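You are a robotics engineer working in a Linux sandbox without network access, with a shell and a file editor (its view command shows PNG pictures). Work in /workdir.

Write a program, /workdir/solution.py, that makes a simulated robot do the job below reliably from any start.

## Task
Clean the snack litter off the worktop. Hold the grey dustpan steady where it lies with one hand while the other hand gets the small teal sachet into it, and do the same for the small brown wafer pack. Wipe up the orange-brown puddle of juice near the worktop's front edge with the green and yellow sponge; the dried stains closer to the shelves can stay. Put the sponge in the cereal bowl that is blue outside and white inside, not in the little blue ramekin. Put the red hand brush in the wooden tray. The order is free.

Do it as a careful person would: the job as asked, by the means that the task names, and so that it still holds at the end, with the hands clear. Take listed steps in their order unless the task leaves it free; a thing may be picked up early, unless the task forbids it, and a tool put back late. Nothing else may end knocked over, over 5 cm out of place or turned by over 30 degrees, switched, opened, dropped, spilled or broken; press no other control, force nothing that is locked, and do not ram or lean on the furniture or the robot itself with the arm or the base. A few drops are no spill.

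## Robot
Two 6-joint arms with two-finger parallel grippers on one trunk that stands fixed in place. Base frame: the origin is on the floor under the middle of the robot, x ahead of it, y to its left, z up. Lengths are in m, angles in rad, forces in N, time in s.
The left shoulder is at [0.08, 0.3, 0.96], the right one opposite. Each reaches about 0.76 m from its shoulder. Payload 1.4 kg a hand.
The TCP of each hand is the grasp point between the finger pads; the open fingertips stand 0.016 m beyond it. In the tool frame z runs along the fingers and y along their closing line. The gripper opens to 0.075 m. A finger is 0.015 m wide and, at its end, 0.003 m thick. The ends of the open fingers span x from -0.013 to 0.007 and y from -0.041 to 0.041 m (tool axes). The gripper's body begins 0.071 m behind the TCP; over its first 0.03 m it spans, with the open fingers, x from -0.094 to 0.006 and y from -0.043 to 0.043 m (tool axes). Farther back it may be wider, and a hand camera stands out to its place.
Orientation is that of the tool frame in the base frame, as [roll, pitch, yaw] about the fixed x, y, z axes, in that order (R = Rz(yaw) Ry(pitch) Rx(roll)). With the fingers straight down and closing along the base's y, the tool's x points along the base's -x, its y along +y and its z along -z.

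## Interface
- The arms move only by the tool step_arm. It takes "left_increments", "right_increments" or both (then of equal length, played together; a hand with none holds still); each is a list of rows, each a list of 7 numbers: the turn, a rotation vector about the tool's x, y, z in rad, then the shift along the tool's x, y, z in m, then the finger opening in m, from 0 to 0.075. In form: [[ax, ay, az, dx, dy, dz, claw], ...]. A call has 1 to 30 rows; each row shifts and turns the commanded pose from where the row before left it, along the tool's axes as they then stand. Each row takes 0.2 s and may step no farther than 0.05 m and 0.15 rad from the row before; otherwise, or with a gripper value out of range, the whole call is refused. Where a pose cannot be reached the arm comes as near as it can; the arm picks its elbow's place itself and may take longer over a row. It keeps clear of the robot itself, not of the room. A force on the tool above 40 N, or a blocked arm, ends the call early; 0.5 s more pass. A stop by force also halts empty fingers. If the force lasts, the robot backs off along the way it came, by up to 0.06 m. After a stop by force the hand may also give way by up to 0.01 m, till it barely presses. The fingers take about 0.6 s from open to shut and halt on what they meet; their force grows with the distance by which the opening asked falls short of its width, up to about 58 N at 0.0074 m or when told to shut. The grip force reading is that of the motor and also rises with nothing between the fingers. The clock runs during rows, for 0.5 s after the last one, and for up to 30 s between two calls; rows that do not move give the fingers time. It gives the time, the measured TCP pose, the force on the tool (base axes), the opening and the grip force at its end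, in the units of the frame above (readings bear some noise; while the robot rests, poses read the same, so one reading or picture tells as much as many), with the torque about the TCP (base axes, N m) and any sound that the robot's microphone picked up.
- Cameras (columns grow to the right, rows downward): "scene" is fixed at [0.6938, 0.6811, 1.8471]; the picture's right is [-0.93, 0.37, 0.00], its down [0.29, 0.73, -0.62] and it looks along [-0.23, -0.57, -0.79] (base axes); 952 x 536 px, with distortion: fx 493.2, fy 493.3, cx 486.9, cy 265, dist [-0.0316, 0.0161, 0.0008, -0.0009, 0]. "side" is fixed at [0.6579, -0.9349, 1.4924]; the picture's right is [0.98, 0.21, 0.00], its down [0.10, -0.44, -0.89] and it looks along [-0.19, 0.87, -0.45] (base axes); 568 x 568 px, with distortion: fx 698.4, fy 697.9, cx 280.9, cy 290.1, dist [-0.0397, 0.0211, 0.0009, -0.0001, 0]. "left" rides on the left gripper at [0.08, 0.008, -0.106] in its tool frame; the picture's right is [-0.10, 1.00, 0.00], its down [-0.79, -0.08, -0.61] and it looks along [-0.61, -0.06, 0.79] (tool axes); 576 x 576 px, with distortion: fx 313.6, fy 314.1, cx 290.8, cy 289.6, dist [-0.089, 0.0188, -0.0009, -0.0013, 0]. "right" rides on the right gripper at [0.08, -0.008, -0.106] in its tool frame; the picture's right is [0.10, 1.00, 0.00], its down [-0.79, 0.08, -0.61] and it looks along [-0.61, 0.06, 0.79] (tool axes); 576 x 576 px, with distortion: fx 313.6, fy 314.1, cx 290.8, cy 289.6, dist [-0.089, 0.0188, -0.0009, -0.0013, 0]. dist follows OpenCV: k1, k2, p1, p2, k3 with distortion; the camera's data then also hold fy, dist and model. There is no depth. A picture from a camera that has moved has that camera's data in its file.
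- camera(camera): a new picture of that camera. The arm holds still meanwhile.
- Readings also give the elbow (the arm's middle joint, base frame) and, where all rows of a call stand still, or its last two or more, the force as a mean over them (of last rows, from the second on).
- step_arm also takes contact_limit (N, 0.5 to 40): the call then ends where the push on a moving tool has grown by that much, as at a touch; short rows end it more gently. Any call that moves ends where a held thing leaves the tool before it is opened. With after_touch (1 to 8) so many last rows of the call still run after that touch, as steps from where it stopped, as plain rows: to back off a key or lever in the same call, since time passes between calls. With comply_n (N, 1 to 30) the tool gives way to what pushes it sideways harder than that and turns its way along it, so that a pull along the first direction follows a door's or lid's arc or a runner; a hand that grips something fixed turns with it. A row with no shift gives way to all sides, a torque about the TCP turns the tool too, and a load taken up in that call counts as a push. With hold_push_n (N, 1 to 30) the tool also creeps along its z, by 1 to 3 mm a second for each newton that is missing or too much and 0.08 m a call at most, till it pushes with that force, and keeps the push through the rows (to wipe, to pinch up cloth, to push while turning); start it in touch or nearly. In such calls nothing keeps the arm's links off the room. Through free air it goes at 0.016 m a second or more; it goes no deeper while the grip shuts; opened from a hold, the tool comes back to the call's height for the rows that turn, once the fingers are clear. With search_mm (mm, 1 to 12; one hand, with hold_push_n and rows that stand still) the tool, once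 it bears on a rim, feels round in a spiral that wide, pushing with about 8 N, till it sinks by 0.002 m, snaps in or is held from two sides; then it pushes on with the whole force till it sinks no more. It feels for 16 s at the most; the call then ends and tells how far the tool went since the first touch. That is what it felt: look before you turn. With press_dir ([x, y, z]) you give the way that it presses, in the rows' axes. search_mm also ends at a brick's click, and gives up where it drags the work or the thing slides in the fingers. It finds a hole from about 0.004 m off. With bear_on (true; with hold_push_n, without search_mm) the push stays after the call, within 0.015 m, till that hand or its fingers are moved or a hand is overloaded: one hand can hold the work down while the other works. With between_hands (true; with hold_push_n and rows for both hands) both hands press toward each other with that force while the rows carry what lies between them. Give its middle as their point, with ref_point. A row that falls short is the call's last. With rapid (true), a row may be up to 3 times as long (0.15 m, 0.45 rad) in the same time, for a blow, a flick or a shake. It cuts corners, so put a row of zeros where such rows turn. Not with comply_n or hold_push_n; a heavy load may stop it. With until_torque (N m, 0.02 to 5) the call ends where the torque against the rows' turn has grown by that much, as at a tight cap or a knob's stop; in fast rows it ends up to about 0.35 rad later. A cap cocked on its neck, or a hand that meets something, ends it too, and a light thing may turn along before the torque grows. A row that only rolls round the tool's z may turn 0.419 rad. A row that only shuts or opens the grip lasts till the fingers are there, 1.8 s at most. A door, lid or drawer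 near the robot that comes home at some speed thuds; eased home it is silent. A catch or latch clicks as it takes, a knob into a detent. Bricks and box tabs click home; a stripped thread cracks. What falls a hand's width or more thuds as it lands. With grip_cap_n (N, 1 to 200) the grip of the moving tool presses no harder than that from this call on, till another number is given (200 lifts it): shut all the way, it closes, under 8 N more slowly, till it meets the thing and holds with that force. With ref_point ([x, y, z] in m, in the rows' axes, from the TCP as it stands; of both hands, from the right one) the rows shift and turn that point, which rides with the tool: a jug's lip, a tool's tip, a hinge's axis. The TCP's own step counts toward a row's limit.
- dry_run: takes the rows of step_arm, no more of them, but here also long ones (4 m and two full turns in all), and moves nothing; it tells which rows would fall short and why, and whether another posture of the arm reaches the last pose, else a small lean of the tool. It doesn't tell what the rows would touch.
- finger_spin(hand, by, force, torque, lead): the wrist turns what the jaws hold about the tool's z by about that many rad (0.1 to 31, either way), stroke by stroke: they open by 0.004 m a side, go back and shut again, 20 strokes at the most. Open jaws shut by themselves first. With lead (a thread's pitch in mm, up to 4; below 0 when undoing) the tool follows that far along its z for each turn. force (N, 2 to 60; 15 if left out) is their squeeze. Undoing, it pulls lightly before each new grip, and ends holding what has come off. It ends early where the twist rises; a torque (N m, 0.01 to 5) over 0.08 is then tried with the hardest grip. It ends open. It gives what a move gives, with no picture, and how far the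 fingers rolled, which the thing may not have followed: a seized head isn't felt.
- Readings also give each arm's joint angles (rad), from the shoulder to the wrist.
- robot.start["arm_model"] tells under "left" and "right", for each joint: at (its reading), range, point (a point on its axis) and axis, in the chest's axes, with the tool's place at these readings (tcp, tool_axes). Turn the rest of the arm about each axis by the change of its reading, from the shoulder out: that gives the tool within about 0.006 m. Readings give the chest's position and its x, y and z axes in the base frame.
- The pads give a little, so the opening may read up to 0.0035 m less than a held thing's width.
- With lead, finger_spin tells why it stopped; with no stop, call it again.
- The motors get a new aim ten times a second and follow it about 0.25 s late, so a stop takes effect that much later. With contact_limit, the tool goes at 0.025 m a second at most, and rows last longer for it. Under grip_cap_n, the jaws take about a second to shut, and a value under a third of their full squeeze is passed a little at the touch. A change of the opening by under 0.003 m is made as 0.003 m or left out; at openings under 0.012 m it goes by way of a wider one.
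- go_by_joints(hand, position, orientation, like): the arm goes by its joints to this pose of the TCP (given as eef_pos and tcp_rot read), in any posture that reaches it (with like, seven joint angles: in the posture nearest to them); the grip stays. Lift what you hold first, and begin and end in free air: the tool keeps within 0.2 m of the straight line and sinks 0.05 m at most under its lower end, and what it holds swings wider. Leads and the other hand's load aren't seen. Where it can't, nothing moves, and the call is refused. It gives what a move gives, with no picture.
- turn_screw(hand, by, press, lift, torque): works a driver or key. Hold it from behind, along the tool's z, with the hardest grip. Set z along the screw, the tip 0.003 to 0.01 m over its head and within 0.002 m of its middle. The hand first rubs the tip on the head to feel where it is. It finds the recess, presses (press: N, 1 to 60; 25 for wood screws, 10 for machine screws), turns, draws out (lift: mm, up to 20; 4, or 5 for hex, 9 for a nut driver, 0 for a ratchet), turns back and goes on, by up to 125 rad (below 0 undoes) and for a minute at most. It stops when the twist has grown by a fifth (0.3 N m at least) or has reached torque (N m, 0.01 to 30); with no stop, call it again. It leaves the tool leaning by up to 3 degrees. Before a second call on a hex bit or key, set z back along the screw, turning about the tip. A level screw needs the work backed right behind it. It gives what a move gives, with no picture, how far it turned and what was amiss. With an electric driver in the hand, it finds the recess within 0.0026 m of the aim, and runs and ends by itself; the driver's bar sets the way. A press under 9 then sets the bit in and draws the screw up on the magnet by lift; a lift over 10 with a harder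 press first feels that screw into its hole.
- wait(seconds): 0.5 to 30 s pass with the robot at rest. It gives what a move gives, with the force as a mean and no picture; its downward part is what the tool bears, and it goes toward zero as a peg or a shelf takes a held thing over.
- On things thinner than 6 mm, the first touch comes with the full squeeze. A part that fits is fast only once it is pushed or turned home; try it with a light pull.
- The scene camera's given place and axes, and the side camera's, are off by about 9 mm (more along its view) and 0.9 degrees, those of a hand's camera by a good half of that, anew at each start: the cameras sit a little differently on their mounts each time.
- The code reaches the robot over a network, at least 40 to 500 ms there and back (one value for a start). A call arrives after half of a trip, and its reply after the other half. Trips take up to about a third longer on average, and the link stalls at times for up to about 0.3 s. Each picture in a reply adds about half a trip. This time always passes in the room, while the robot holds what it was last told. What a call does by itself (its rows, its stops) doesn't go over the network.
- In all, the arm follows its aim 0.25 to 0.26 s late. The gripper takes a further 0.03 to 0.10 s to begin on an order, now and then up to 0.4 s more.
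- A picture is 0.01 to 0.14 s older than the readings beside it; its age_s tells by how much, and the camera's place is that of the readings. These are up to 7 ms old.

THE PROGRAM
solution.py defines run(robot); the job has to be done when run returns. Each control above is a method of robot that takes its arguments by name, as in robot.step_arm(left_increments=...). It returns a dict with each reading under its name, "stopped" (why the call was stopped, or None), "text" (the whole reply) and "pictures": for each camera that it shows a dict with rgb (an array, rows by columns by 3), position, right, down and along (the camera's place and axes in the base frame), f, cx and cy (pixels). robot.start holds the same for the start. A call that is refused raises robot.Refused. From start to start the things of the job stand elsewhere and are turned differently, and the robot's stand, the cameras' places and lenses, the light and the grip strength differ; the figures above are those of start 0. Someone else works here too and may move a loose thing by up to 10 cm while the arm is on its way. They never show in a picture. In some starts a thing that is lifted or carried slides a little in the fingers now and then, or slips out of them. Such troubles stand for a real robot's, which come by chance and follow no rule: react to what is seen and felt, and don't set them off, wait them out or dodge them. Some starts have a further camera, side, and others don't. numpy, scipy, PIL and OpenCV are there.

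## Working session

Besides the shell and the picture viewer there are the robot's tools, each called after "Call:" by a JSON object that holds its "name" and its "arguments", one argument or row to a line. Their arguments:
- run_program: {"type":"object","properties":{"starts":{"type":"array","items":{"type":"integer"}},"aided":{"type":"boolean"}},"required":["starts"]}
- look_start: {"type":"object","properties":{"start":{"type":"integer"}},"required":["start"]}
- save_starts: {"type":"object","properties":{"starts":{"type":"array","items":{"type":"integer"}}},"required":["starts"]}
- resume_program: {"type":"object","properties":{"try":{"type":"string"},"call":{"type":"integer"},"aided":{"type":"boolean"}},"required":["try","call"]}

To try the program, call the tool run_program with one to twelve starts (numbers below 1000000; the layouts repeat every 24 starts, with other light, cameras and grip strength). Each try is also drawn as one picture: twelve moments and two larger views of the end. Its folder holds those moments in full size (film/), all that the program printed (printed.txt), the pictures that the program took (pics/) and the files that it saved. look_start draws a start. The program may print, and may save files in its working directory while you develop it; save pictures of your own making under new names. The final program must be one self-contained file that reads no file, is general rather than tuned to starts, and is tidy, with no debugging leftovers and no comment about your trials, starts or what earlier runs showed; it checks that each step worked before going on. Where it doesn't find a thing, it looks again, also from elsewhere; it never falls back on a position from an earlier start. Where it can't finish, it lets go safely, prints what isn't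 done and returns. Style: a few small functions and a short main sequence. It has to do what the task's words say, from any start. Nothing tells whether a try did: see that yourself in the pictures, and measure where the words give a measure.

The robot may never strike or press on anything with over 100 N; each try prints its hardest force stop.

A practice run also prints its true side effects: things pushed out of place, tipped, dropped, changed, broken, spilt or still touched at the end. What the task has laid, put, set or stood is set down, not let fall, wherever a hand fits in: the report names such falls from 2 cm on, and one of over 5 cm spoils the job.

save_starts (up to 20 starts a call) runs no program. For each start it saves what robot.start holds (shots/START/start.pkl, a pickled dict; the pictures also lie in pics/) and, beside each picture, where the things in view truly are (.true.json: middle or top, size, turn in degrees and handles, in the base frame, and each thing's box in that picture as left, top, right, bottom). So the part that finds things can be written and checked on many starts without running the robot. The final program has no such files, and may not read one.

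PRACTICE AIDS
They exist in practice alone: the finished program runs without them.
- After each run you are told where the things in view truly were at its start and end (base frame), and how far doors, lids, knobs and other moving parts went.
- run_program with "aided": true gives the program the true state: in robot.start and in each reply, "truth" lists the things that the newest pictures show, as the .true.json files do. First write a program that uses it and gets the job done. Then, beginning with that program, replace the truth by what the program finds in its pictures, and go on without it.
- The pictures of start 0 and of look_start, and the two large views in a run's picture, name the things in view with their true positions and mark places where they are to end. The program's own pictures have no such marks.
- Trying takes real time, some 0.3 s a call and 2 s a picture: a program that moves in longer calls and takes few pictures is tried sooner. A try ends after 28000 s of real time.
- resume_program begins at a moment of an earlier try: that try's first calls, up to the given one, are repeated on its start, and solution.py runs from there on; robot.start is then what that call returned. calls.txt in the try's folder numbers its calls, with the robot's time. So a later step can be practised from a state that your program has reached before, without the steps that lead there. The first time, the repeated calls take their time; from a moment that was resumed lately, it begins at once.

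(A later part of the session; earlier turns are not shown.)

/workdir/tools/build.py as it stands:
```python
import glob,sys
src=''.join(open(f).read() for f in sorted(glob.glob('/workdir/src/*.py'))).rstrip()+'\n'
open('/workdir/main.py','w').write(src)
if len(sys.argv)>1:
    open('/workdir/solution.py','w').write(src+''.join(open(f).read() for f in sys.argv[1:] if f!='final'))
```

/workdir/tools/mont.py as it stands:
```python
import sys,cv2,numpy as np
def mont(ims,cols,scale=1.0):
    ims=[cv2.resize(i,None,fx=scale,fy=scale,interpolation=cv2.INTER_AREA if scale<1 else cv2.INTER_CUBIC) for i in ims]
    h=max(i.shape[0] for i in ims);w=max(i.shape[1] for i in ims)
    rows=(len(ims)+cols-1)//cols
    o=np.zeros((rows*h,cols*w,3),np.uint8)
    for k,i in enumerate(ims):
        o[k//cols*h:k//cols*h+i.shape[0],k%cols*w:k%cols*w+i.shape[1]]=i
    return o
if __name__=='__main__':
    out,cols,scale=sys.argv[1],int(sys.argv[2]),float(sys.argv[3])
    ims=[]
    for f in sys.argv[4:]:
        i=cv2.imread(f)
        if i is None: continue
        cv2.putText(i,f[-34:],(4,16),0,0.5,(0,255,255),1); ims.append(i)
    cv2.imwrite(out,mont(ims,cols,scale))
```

```bash
cd /workdir && cat src/e_scene.py src/f_plan.py src/g_job.py
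```

```text
# ---------------------------------------------------------------- what is known of the worktop

def find_juice(views, plan):
    """The patches of a grid that have the juice's colour in most views, each as an array of places."""
    seen = sum(v.sample(np.float32(~v.hidden), plan) for v in views)
    wet = sum(v.sample(np.float32(evidence(v, "juice") > 0), plan) for v in views)
    patches = cv2.morphologyEx(np.uint8(wet > 0.6 * seen + 0.1), cv2.MORPH_OPEN, np.ones((3, 3)))
    count, labels = cv2.connectedComponents(patches)
    return [plan[labels == label] for label in range(1, count)]


class Scene:
    """Both arms, the things as last seen, the place of the spill and the juice that is left of it.

    stowed: the things seen to lie in their targets. lifted: those picked up and not set down since.
    """

    def __init__(self, robot):
        self.arms = self.left, self.right = Arm(robot, "left"), Arm(robot, "right")
        self.things, self.stowed, self.lifted = {}, set(), set()
        self.edge, self.spill, self.juice = None, None, []

    def __getitem__(self, shape):
        self.require(shape)
        return self.things[shape]

    def require(self, *shapes):
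        for shape in shapes:
            if shape not in self.things:
                raise Failure(f"the {shape.name} is not to be seen")

    def inside(self, shape, target):
        return shape in self.things and target in self.things and self[target].holds(self[shape].pos)

    def floor(self, shape, point):
        """The height of what a shape would rest on at a point."""
        holders = [t for t in self.things.values() if t.shape.spots and not shape.spots and t.holds(point)]
        return TOP + max([t.shape.hollow[4] for t in holders], default=0)

    def survey(self, sideways):
        """Views the whole worktop with both hands and finds everything anew."""
        views = []
        for arm in self.arms:
            for x, y, z, *angles in SURVEY[arm.side]:
                arm.travel(np.array([x, y + sideways, z]), facing(*np.radians(angles)))
                views.append(View(arm))
            arm.park()
        self.edge = self.edge or calibrate(self.arms, views)
        self.interpret(views)

    def interpret(self, views):
        self.locate_juice(views)
        for shape, span in SHAPES.items():
            self.locate(shape, views, grid((self.edge - 0.02, self.edge + 0.47), span, 0.005))

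    def update(self, shape, views):
        """Finds a thing again near where it was."""
        self.locate(shape, views, grid(*self[shape].pos[:2, None] + [-0.16, 0.16], 0.004))
        if shape not in self.things:
            raise Failure(f"the {shape.name} is not where it was")

    def discount(self, shape, view):
        """Weakens the votes where other things could pass for the wafer, and where the bowl may hide the sponge."""
        votes = evidence(view, shape.colour)
        if shape is WAFER:
            for points in [self[other].points for other in (TRAY, BRUSH) if other in self.things] + self.juice:
                votes[view.cover(points, 5) & (votes != 0)] = -0.15
        if shape is SPONGE and BOWL in self.things:
            window, labels = self[BOWL].outline(view)
            votes[window][np.isin(labels, (1, 2)) & (votes[window] < 0)] = -0.15

    def locate(self, shape, views, plan):
        """Finds a thing within a grid of places, or forgets it; of like fits, the one nearest its last place wins."""
        for view in views:
            self.discount(shape, view)
        fits, last = search(shape, views, plan, self.floor), self.things.pop(shape, None)
        offers = [(fit, 0.05 + 2 * np.linalg.norm(fit.pos - last.pos) if last else 0) for fit in fits]
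        if last:
            offers.append((refine(last, views, drag=20 * shape.size.max()), 0))
        if last and len(views) > 1:
            offers.append((refine(last, views), 0.08))
        rated = [(quality - toll, fit) for fit, toll in offers if (quality := fit.quality(views)) > FAINTEST]
        if shape in self.stowed:
            rated.append((FAINTEST, last))
        if rated:
            self.things[shape] = max(rated, key=lambda pair: pair[0])[1]

    def locate_juice(self, views):
        """The spill is the biggest patch of juice near the front edge; from then on only its place is looked at."""
        if self.spill is None:
            patches = find_juice(views, grid((self.edge - 0.02, self.edge + 0.22), (-0.1, 0.7), 0.002))
            puddles = [patch for patch in patches if len(patch) > 200 and patch[:, 0].mean() > self.edge + 0.025]
            self.juice = sorted(puddles, key=len)[-1:]
            for patch in self.juice:
                low, high = patch.min(0) - 0.02, patch.max(0) + 0.02
                self.spill = grid((max(low[0], self.edge), high[0]), (low[1], high[1]), 0.002)
        else:
            self.juice = find_juice(views, self.spill)


# ---------------------------------------------------------------- choosing poses

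def solid(thing):
    """A thing's point cloud, filled in down to the worktop."""
    cloud = (thing.points[:, None] - np.outer(np.arange(0, 0.1, 0.007), UP)).reshape(-1, 3)
    return cloud[cloud[:, 2] > TOP]


def nearest(cloud, points, reach=0.045):
    """For each set of points, how near it comes to a cloud."""
    return cKDTree(cloud).query(points, distance_upper_bound=reach)[0].min(1)


def arm_gap(scene, arm, q):
    """How far the arm stays from the other one, for rows of joint angles."""
    other = scene.arms[arm is scene.left]
    return np.min([nearest(theirs[0], ours, a + b + 0.045) - a - b
                   for (ours, a), (theirs, b) in itertools.product(arm.links(q), other.links(other.joints))], 0)


def awkwardness(scene, arm, pos, rot, opening, load=None, rise=0.07, touched=None):
    """A cost for each tool pose that grows near obstacles and the joints' limits; infinite where it is impossible."""
    q, miss = arm.solve(pos, rot)
    cost, fine = np.full(len(pos), np.inf), np.flatnonzero(miss < 0.001)
    if not fine.size:
        return cost
    pos, rot, q = pos[fine], rot[fine], q[fine]
    raised, short = arm.solve(pos + rise * UP, rot)
    points = pos[:, None] + hand_points(opening) @ rot.transpose(0, 2, 1)
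    gaps = [2 * (points[..., 2].min(1) - TOP), np.minimum(arm_gap(scene, arm, q), arm_gap(scene, arm, raised))]
    carried = pos[:, None] + (load.points[::2] if load else np.zeros((0, 3))) @ rot.transpose(0, 2, 1)
    gaps = np.array(gaps + [nearest(solid(thing), np.hstack([points, carried + 0.025 * UP * bool(shape.spots)]))
                            for shape, thing in scene.things.items() if shape not in (touched, load and load.shape)])
    cost[fine] = np.where(gaps.min(0) > 0.003, 10 * np.exp(-gaps / 0.007).sum(0), np.inf)
    cost[fine] += 2 * np.exp(-np.minimum(q - arm.low, arm.high - q) / 0.12).sum(1)
    cost[fine] += 6 * np.exp((arm.low[2] - q[:, 2]) / 0.25) + 100 * short
    return cost


def cheapest(costs, purpose):
    if not np.isfinite(costs).any():
        raise Failure(f"there is no room to {purpose}")
    return np.unravel_index(np.argmin(costs), np.shape(costs))


def viewpoints(scene, arm, place, rot, slant):
    """Tool poses from which the camera sees a place: from aside, if the hand is empty, then about as the axes face."""
    swing, pitch = combinations(np.linspace(-1.5, 1.5, 11), np.radians([20, 30, 40, 50, 60]))
    heading = np.arctan2(-rot[0, 1], rot[1, 1]) + swing
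    axes = facing(heading, pitch)
    pos = place - 0.23 * facing(heading, pitch + (0.07 if arm.load else 0.2))[..., 2] - axes @ arm.mount[0]
    costs = awkwardness(scene, arm, pos, axes, OPEN, arm.load, 0.02) + 15 * (pitch - slant) ** 2
    last = costs + 3 * np.abs(swing)
    pairs = costs[:, None] + last + 8 * np.abs(np.abs(swing[:, None] - swing) - 0.9)
    return [(pos[i], axes[i]) for i in cheapest(last if arm.load else pairs, "look closely")]


def grasps(scene, arm, thing):
    """The best grasp of a thing at each pitch of the hand, with its cost."""
    side, skew, lean, pitch = combinations((-np.pi / 2, np.pi / 2), np.linspace(-1, 1, 9), np.linspace(-0.35, 0.35, 5),
                                           np.radians([0, 10, 20, 30, 40, 50, 55, 60, 65, 70, 75]))
    best, touched = {}, thing.shape if thing.flat else None
    for point, axis, opening, cost in thing.shape.grips[int(thing.rot[2, 2] < 0.5)]:
        line, pos = thing.rot[:, axis], thing.world(point)
        pos[2] = max(pos[2], scene.floor(thing.shape, pos) + 0.021)
        heading = np.arctan2(line[1], line[0]) + side + skew
        rot = Rot.from_euler("ZX", np.c_[heading, lean]).as_matrix() @ facing(0, pitch)
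        costs = cost + (skew * np.ptp(thing.points @ np.cross(line, UP)) / 0.015) ** 2 + (lean / 0.17) ** 2
        fair = np.flatnonzero(costs < cost + 12)
        costs += 3 * (pitch - thing.shape.pitch) ** 2
        costs[fair] += awkwardness(scene, arm, np.tile(pos, (len(fair), 1)), rot[fair], opening, touched=touched)
        for i in fair:
            if costs[i] < best.get(pitch[i], [np.inf])[0]:
                best[pitch[i]] = costs[i], Grasp(pos, rot[i], opening)
    return list(best.values())


def in_hand(thing, grasp):
    """The thing in the tool's axes."""
    return Thing(thing.shape, (thing.pos - grasp.pos) @ grasp.rot, grasp.rot.T @ thing.rot)


def placings(load, grasp, spots, floor, tips=(0,)):
    """Tool poses that rest a held thing on spots as it lay when grasped, turned by any yaw and tipped a little."""
    yaw, tip, spot = combinations(np.radians(np.arange(-180, 180, 15)), tips, range(len(spots)))
    rot = turn(np.outer(yaw, UP)) @ grasp.rot @ turn(np.outer(tip, [0, 1, 0]))
    places, costs = (np.array(column)[spot.astype(int)] for column in zip(*spots))
    pos = places - rot @ load.pos
    pos[:, 2] = floor - (rot[:, 2] @ load.points.T).min(1)
    slenderness = np.ptp(load.points @ grasp.rot[2]) / load.shape.size.min()
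    return pos, rot, costs + 0.3 * np.abs(yaw) + 100 * np.abs(tip) * load.shape.size.max() * slenderness


def fillings(scene, arm, load, grasp, target):
    """Ways to set a held thing down in a target, the dustpan being filled from its far side: places, axes and costs."""
    spots = [(target.world(spot), cost) for spot, cost in target.shape.spots]
    pos, rot, costs = placings(load, grasp, spots, TOP + target.shape.hollow[4], np.linspace(-0.35, 0.35, 5))
    costs += 40 * (pos[:, 1] - target.pos[1]) * (target.shape is PAN)
    return pos, rot, costs + awkwardness(scene, arm, pos, rot, grasp.opening, load)


def best_placing(scene, arm, target):
    pos, rot, costs = fillings(scene, arm, arm.load, arm.grasp, scene[target])
    best = cheapest(costs, f"put the {arm.load.shape.name} in the {target.name}")
    return pos[best], rot[best]


def best_grasp(scene, arm, shape, target):
    """The best way to pinch a thing so that it can then be set down in the target, if there is one."""
    found = grasps(scene, arm, scene[shape])
    costs = [cost + (fillings(scene, arm, in_hand(scene[shape], grasp), grasp, scene[target])[2].min() if target else 0)
             for cost, grasp in found]
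    return found[cheapest(costs, f"grip the {shape.name}")[0]][1]


def best_strokes(scene, arm):
    """Tool places that take the sponge to and fro over the juice, as widely as there is room, and the tool's axes."""
    low, high = np.vstack(scene.juice).min(0), np.vstack(scene.juice).max(0)
    zigzag = np.array([(0, 0, 0), (-1, -1, 0), (1, -1, 0), (1, 0, 0), (-1, 0, 0), (-1, 1, 0), (1, 1, 0)])
    strokes = np.vstack([zigzag, -zigzag[::-1, [1, 0, 2]]]) * np.maximum((high - low) / 2 - 0.006, 0.022)
    pos, rot, costs = placings(arm.load, arm.grasp, [((low + high) / 2, 0)], TOP)
    shares = np.array([1, 0.7, 0.4])
    crowding = [[awkwardness(scene, arm, pos + share * stroke, rot, arm.opening, arm.load) for stroke in strokes[:7]]
                for share in shares]
    width, best = cheapest(costs + np.max(crowding, 1) + 6 * (1 - shares[:, None]), "wipe")
    return pos[best] + shares[width] * strokes, rot[best]


# ---------------------------------------------------------------- handling

def go_over(scene, arm, pos, rot):
    """Takes the hand and its load to a pose, or over it, at a height that clears everything on the way."""
    here, held = arm.pose()
    points = np.vstack([hand_points(OPEN), *([arm.load.points] if arm.load else [])])
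    hang = (arm.load.shape.sag if arm.load else 0) - min((points @ held[2]).min(), (points @ rot[2]).min())
    way = cKDTree(np.linspace(here[:2], pos[:2], 20))
    cloud = np.vstack([thing.points for thing in scene.things.values()])
    height = cloud[way.query(cloud[:, :2])[0] < 0.17, 2].max(initial=TOP + 0.02) + hang + 0.035
    arm.travel(np.r_[pos[:2], max(pos[2], height)], rot, height)


def inspect(scene, arm, place, rot, slant=0.6):
    """Close views of a place."""
    views = []
    for pose in viewpoints(scene, arm, place, rot, slant):
        go_over(scene, arm, *pose)
        views.append(View(arm))
    return views


def approach(scene, arm, shape, plan):
    """Looks closely at a thing until it is where expected, and returns the plan made for it."""
    for _ in range(3):
        expected, views = scene[shape].pos, inspect(scene, arm, *plan()[:2], shape.slant)
        scene.update(shape, views)
        stayed = np.linalg.norm(scene[shape].pos - expected) < 0.015 + 0.05 * shape.size.max()
        if stayed and scene[shape].quality(views[-1:]) > FAINTEST:
            break
    return plan()


def pinch(scene, arm, shape, target=None):
    """Closes the hand on a thing where it lies."""
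    grasp = approach(scene, arm, shape, lambda: best_grasp(scene, arm, shape, target))
    arm.claw = grasp.opening
    go_over(scene, arm, grasp.pos, grasp.rot)
    arm.descend(grasp.pos - 0.005 * scene[shape].flat * UP, grasp.rot)
    arm.grasp = Grasp(*arm.pose(), grasp.opening)
    arm.grip(shape.squeeze)
    if arm.opening < 0.0007:
        raise Failure(f"the fingers closed beside the {shape.name}")


def pick_up(scene, arm, shape, target):
    scene.stowed.discard(shape)
    pinch(scene, arm, shape, target)
    arm.load = in_hand(scene.things.pop(shape), arm.grasp)
    scene.lifted.add(shape)
    arm.shift(0.03 * UP, pace=0.015)


def set_down(scene, arm, pos, rot):
    go_over(scene, arm, pos, rot)
    arm.descend(pos + 0.003 * UP, rot)
    arm.shift(-arm.load.shape.sag * UP, pace=0.008)
    scene.lifted.discard(arm.load.shape)
    scene.things[arm.load.shape] = Thing(arm.load.shape, pos + rot @ arm.load.pos, rot @ arm.load.rot)
    arm.release()


def put_in(scene, arm, target):
    """Sets the held thing down in a target and checks that it stays there."""
    shape, plan = arm.load.shape, lambda: best_placing(scene, arm, target)
    pos, rot = plan() if target is PAN else approach(scene, arm, target, plan)
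    set_down(scene, arm, pos, rot)
    scene.update(shape, inspect(scene, arm, scene[shape].pos, rot, shape.slant))
    if not scene.inside(shape, target):
        raise Failure(f"the {shape.name} did not stay in the {target.name}")
    scene.stowed.add(shape)


def wipe(scene, arm):
    """Rubs the held sponge over the juice, more firmly each time, until none is to be seen."""
    for depth in (0.009, 0.012, 0.015, 0.015):
        if not scene.juice:
            return
        strokes, rot = best_strokes(scene, arm)
        go_over(scene, arm, strokes[0], rot)
        arm.descend(strokes[0], rot)
        aim, axes = arm.pose(arm.aim)
        arm.move(*[(aim + stroke - strokes[0] - depth * UP, axes) for stroke in strokes], pace=0.015)
        scene.locate_juice(inspect(scene, arm, scene.spill.mean((0, 1)), rot))


def withdraw(scene, mishaps):
    """Puts back what is carried, lets go and takes both hands out of the way, as far as each of these can be done."""
    for arm in scene.arms:
        if arm.load:
            with contextlib.suppress(*mishaps):
                set_down(scene, arm, arm.grasp.pos, arm.grasp.rot)
        for steps in ((arm.release, arm.park), (arm.back_off, arm.park)):
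            with contextlib.suppress(*mishaps):
                for step in steps:
                    step()
                break


# ---------------------------------------------------------------- the job

def chores(scene):
    """The things that are still to be dealt with and their targets, in a handy order."""
    litter = sorted((SACHET, WAFER), key=lambda shape: scene[shape].pos[0] if shape in scene.things else np.inf)
    listed = [(BRUSH, TRAY), *((shape, PAN) for shape in litter), (SPONGE, BOWL)]
    wet = scene.spill is None or sum(map(len, scene.juice)) > DROPS
    return [(shape, target) for shape, target in listed
            if not scene.inside(shape, target) or shape in scene.lifted or (shape is SPONGE and wet)]


def do_chore(scene, shape, target):
    """Takes a thing to its target: litter while the right hand holds the dustpan, the sponge by way of the juice."""
    arm = scene.right if shape is BRUSH else scene.left
    scene.require(shape, target)
    if target is PAN and not scene.right.grasp:
        pinch(scene, scene.right, PAN)
    elif target is not PAN and scene.right.grasp:
        scene.right.release()
        scene.right.park()
    pick_up(scene, arm, shape, target)
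    if shape is SPONGE:
        wipe(scene, arm)
    put_in(scene, arm, target)


def run(robot):
    scene, tries = Scene(robot), collections.Counter()
    mishaps = (Failure, robot.Refused, ValueError, cv2.error)
    for sideways in itertools.islice(itertools.cycle((0, 0.04, -0.04)), ROUNDS):
        try:
            scene.survey(sideways)
            due = [chore for chore in chores(scene) if tries[chore] < TRIES]
            if not due:
                break
            for chore in sorted(due, key=lambda chore: tries[chore] // 2):
                tries[chore] += 1
                do_chore(scene, *chore)
        except mishaps as mishap:
            print(f"Starting over: {mishap}")
        withdraw(scene, mishaps)
    for shape, target in chores(scene):
        print(f"Not done: {'wiping up the juice, then ' * (shape is SPONGE)}the {shape.name} into the {target.name}")
```

```bash
cd /workdir && ls runs/029_start42 | head -80; cat tools/cs.py; cat runs/029_start42/printed.txt | tail -30; grep -n "LOST\|sachet" runs/029_start42/trace.txt | head -60
```

```text
calls.txt
cases.pkl
film
film.png
log.pkl
o030_0brush.jpg
o030_1brush.jpg
o040_0 tray.jpg
o053_0brush.jpg
o053_1brush.jpg
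o057_0stpan.jpg
o057_1stpan.jpg
o067_0achet.jpg
o067_1achet.jpg
o112_0stpan.jpg
o112_1stpan.jpg
o122_0achet.jpg
o122_1achet.jpg
o156_0stpan.jpg
o156_1stpan.jpg
o166_0 pack.jpg
o166_1 pack.jpg
o211_0stpan.jpg
o211_1stpan.jpg
o221_0 pack.jpg
o221_1 pack.jpg
o240_0 pack.jpg
o240_1 pack.jpg
o247_0ponge.jpg
o247_1ponge.jpg
o268_0 bowl.jpg
o280_0ponge.jpg
o280_1ponge.jpg
o284_0stpan.jpg
o284_1stpan.jpg
o294_0achet.jpg
o294_1achet.jpg
o298_0achet.jpg
o298_1achet.jpg
o302_0achet.jpg
o302_1achet.jpg
o336_0stpan.jpg
o336_1stpan.jpg
o346_0achet.jpg
o346_1achet.jpg
pics
printed.txt
solution.py
trace.txt
"""offline replay of recorded perception cases against main.py"""
import sys,pickle,glob,types;sys.path[:0]=['/workdir','/workdir/tools']
import numpy as np,cv2,main as S
from mont import mont
np.set_printoptions(suppress=True,precision=3,linewidth=170)
BY={s.name:s for s in S.SHAPES}
def mm(x): return np.round(1000*np.asarray(x)).astype(int).tolist()
def cases(d,kinds=('update','interpret'),at=None):
    start,log=pickle.load(open(d+'/log.pkl','rb'))
    for n,kind,name,V,things,edge,spill,juice,arms in pickle.load(open(d+'/cases.pkl','rb')):
        if kind not in kinds or (at and n not in at): continue
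        sc=S.Scene(types.SimpleNamespace(start=start));sc.edge,sc.spill,sc.juice=edge,spill,juice
        sc.things={BY[k]:S.Thing(BY[k],*v) for k,v in things.items()}
        for a,(e,q) in zip(sc.arms,arms):
            a.errors=e;a.aim=q;full=np.zeros(7);full[S.JOINTS]=q;a.reply={a.side+'_joint angles':full}
        views=[]
        for i,pos,rot,hid,white,side in V:
            a=sc.arms[side=='right'];a.white=white;a.robot=types.SimpleNamespace(camera=lambda camera:log[i][2],start=start)
            v=S.View(a);v.pos,v.rot=pos,rot;v.hidden=np.unpackbits(hid).reshape(576,576)>0;views.append(v)
        yield n,kind,BY.get(name),sc,views
def draw(v,things,rows=400,col=(0,255,255)):
    im=v.rgb[...,::-1].copy()
    for t in things:
        for _,rings in t.shape.parts:
            cv2.polylines(im,[cv2.convexHull(np.int32(16*v.project(t.world(np.vstack(rings)))))],True,col,1,cv2.LINE_AA,4)
    return im[:rows]
if __name__=='__main__':
    for d in sys.argv[1:]:
        for n,kind,shape,sc,views in cases(d):
            old=dict(sc.things)
            if kind=='interpret':
                sc.interpret(views)
                print(d[5:],n,'survey',*[f"{k.name[-4:]}{mm(t.pos)[:2]}{'LY'*int(t.rot[2,2]<.5)}{t.quality(views):.2f}" for k,t in sc.things.items() if k not in old or np.linalg.norm(t.pos-old[k].pos)>.01 or t.quality(views)<.1],'MISSING',[k.name for k in S.SHAPES if k not in sc.things])
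            else:
                try: sc.update(shape,views);t=sc[shape];print(d[5:],n,shape.name,mm(t.pos-old[shape].pos),f'{t.quality(views):.2f}','LY'*int(t.rot[2,2]<.5))
                except S.Failure: print(d[5:],n,shape.name,'LOST')
  FAIL 76 do_chore test drop
  LOST 122 teal sachet -0.30
  FAIL 175 do_chore test drop
18:67 see teal sachet  [530, 187, 913] d [-2, -2] y1 q0.58/0.64 
21:   DROP 76 teal sachet [532, 140, 1044]
30:  LOST 122 teal sachet -0.30
75:294 see teal sachet  [535, 145, 892] d [-3, -7] y16 q-0.18/-0.17 LY
77:298 see teal sachet  [535, 147, 892] d [-1, 2] y2 q-0.19/-0.17 LY
79:  LOST 302 teal sachet -0.19
87:  LOST 346 teal sachet -0.31
91:Starting over: the teal sachet is not where it was
93:Starting over: the teal sachet is not where it was
94:Starting over: the teal sachet is not where it was
95:  Not done: the teal sachet into the dustpan
```

```bash
cd /workdir && cat runs/029_start42/trace.txt | cut -c1-200 | sed -n 15,100p; python3 tools/mont.py view/a.png 3 1 "runs/029_start42/o122_0achet.jpg" "runs/029_start42/o122_1achet.jpg" runs/029_start42/o294_0achet.jpg runs/029_start42/o294_1achet.jpg runs/029_start42/o346_0achet.jpg runs/029_start42/o346_1achet.jpg
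```

```text
62 down [408, 39, 51] r p60 h-0 l0 err [-1, 0, -1] aim [0, -2, -8] e1.78 F [1.0, 1.0, 1.0]
63 grip r (15,) 22 10.5
63 look l p40 h-18 l0 p30 h17 l0
67 see teal sachet  [530, 187, 913] d [-2, -2] y1 q0.58/0.64 
72 down [530, 187, 48] l p41 h58 l-10 err [0, 0, 0] aim [1, 2, -1] e1.11 F [2.0, -3.0, 3.0]
73 grip l (4,) 2 32.0
   DROP 76 teal sachet [532, 140, 1044]
  FAIL 76 do_chore test drop
108 juice [927]
108 survey  tray[575, -342] stpan[537, 39] brush[575, -341]  bowl[675, 348] mekin[531, 746] ponge[521, 403] achet[539, 155]LY  pack[689, 188] [927]
108 look r p40 h51 l0 p40 h-0 l0
112 see dustpan  [537, 39, 912] d [0, 0] y-0 q0.35/0.35 
117 down [408, 39, 51] r p60 h-0 l0 err [1, 0, 0] aim [1, -3, -6] e1.76 F [-1.0, -1.0, 2.0]
118 grip r (15,) 22 18.3
118 look l p40 h-56 l0 p40 h-4 l0
  LOST 122 teal sachet -0.30
152 juice [940]
152 survey  tray[575, -342] stpan[537, 39] brush[575, -341]  bowl[675, 348] mekin[531, 747] ponge[521, 404] achet[538, 152]LY  pack[690, 187] [940]
152 look r p40 h51 l0 p40 h-0 l0
156 see dustpan  [537, 39, 912] d [0, 0] y0 q0.34/0.34 
161 down [408, 39, 51] r p60 h-0 l0 err [0, 0, 1] aim [1, -3, -5] e1.77 F [-1.0, 1.0, 2.0]
162 grip r (15,) 22 18.2
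162 look l p60 h-43 l0 p50 h9 l0
166 see wafer pack  [692, 186, 927] d [2, -2] y-7 q0.34/0.39 
171 down [692, 186, 74] l p55 h-15 l0 err [-1, 0, -4] aim [1, 5, 7] e0.96 F [2.0, -1.0, 0.0]
172 grip l (4,) 2 32.6
   DROP 175 wafer pack [687, 185, 1056]
  FAIL 175 do_chore test drop
207 juice [933]
207 survey  tray[575, -342] stpan[537, 39] brush[575, -341]  bowl[675, 348] mekin[530, 746] ponge[521, 403] achet[538, 152]LY  pack[687, 188] [933]
207 look r p40 h51 l0 p40 h-0 l0
211 see dustpan  [547, 46, 912] d [10, 7] y1 q0.33/0.41 
216 down [417, 45, 51] r p60 h1 l0 err [1, 0, 1] aim [0, -2, -6] e1.73 F [-1.0, 0.0, 1.0]
217 grip r (15,) 22 14.8
217 look l p60 h-49 l0 p50 h3 l0
221 see wafer pack  [692, 186, 927] d [5, -3] y4 q0.23/0.29 
226 down [692, 186, 74] l p55 h-11 l0 err [0, 0, 1] aim [1, 2, 9] e0.99 F [9.0, -1.0, 0.0]
227 grip l (4,) 2 3.0
233 down [542, 1, 81] l p56 h-71 l-0 err [-1, 1, -1] aim [0, 0, 6] e1.24 F [6.0, -2.0, 2.0]
236 look l p60 h-88 l0 p50 h-71 l0
240 see wafer pack  [542, -4, 930] d [-1, -5] y-5 q0.23/0.27 
240 done wafer pack t 533.8
243 look l p30 h15 l-0 p40 h66 l-0
247 see sponge  [520, 403, 896] d [0, 0] y0 q0.90/0.90 
253 down [520, 403, 23] l p40 h83 l0 err [0, 1, 1] aim [0, 4, 2] e1.21 F [5.0, -1.0, 1.0]
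254 grip l (12,) 40 7.2
261 down [443, 283, 24] l p40 h38 l-0 err [2, 0, 1] aim [-1, 1, -7] e2.03 F [-0.0, -1.0, 3.0]
264 look l p40 h39 l0
266 juice []
266 look l p60 h24 l0
268 see cereal bowl  [678, 352, 914] d [3, 4] y1 q0.58/0.70 
273 down [677, 352, 56] l p50 h-7 l-0 err [0, -1, 0] aim [0, 3, 9] e1.03 F [12.0, 1.0, 1.0]
276 look l p50 h28 l0 p50 h-24 l0
280 see sponge  [689, 350, 918] d [11, -1] y179 q0.36/0.51 
280 done sponge t 616.9
280 look r p40 h52 l0 p40 h1 l0
284 see dustpan  [547, 46, 912] d [0, 0] y0 q0.33/0.33 
289 down [417, 45, 51] r p60 h1 l0 err [0, -2, 0] aim [1, -3, -7] e1.74 F [-1.0, 0.0, 3.0]
290 grip r (15,) 22 18.4
290 look l p30 h-20 l-0 p50 h-71 l0
294 see teal sachet  [535, 145, 892] d [-3, -7] y16 q-0.18/-0.17 LY
294 look l p30 h-21 l0 p50 h-73 l-0
298 see teal sachet  [535, 147, 892] d [-1, 2] y2 q-0.19/-0.17 LY
298 look l p30 h-20 l0 p50 h-71 l0
  LOST 302 teal sachet -0.19
332 juice []
332 survey  tray[575, -342] stpan[547, 46] brush[575, -341]  bowl[676, 350] mekin[530, 745] ponge[689, 350] achet[541, 160]LY  pack[541, 3] []
332 look r p40 h52 l0 p40 h1 l0
336 see dustpan  [547, 46, 912] d [0, 0] y0 q0.32/0.32 
341 down [417, 45, 51] r p60 h1 l0 err [0, -1, 0] aim [0, -2, -6] e1.72 F [0.0, -0.0, 3.0]
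342 grip r (15,) 22 17.7
342 look l p40 h-59 l0 p40 h-7 l0
  LOST 346 teal sachet -0.31
376 juice []
376 survey  tray[575, -342] stpan[547, 46] brush[575, -341]  bowl[675, 348] mekin[531, 747] ponge[689, 350] achet[541, 159]LY  pack[540, 2] []
Starting over: test drop
Starting over: the teal sachet is not where it was
Starting over: test drop
Starting over: the teal sachet is not where it was
Starting over: the teal sachet is not where it was
  Not done: the teal sachet into the dustpan
```

View /workdir/view/a.png

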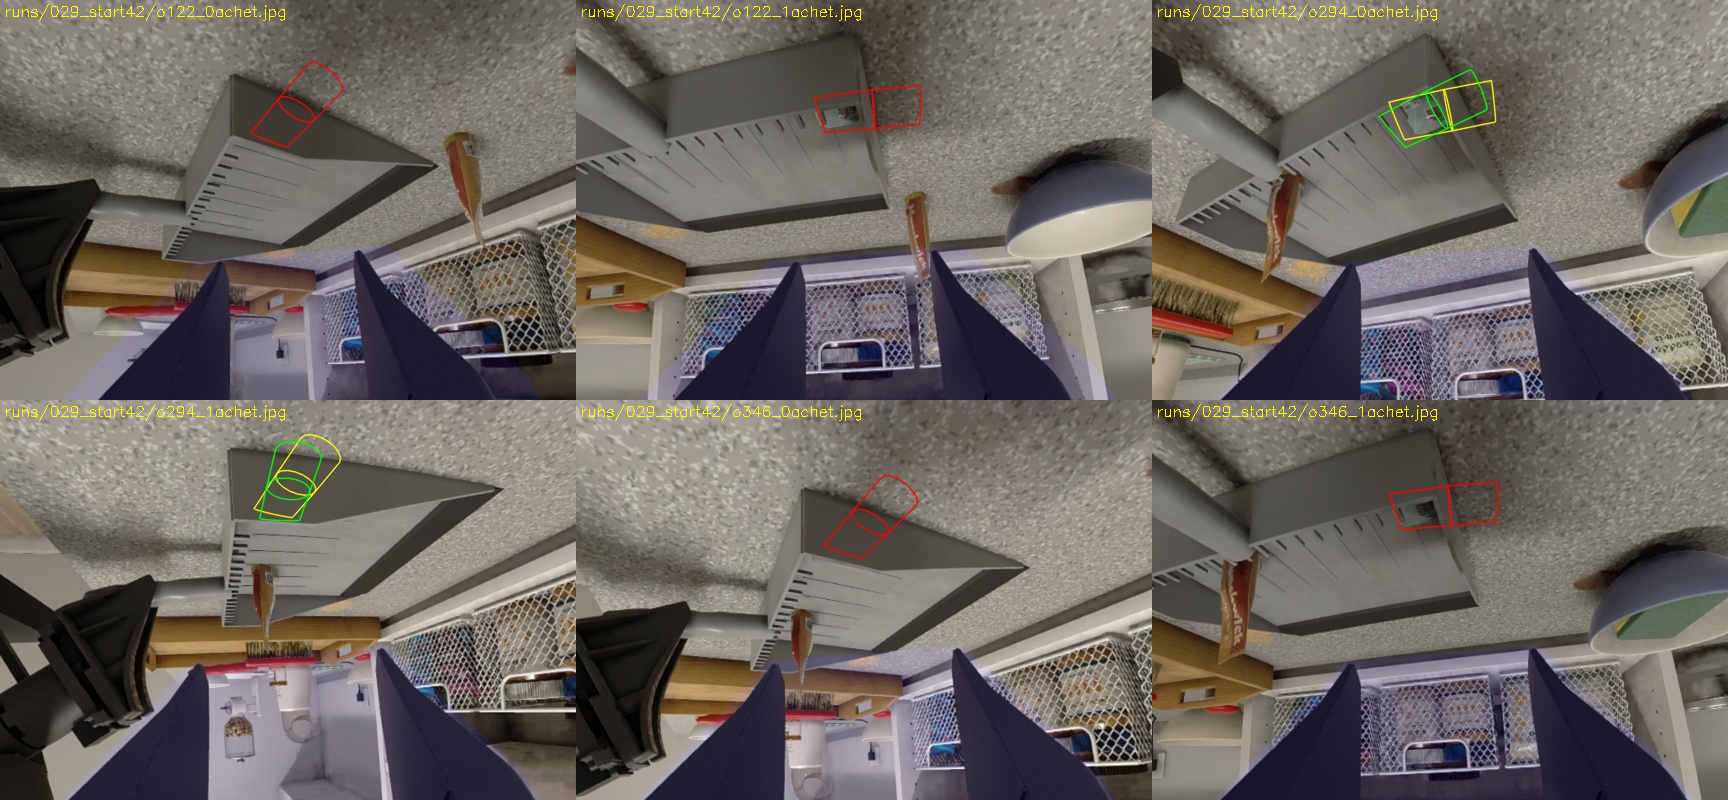

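```bash
cd /workdir && python3 tools/build.py final && awk 'length>120' solution.py | wc -l && python3 -m pyflakes solution.py 2>&1 | head; cp solution.py /tmp/final3.py; rm -rf src_030; cp -r src src_030; diff solution.py main.py && echo same; grep -n "print(\|open(\|truth\|pickle" solution.py
```

```text
0
python3.13: No module named pyflakes
same
917:            print(f"Starting over: {mishap}")
920:        print(f"Not done: {'wiping up the juice, then ' * (shape is SPONGE)}the {shape.name} into the {target.name}")
```

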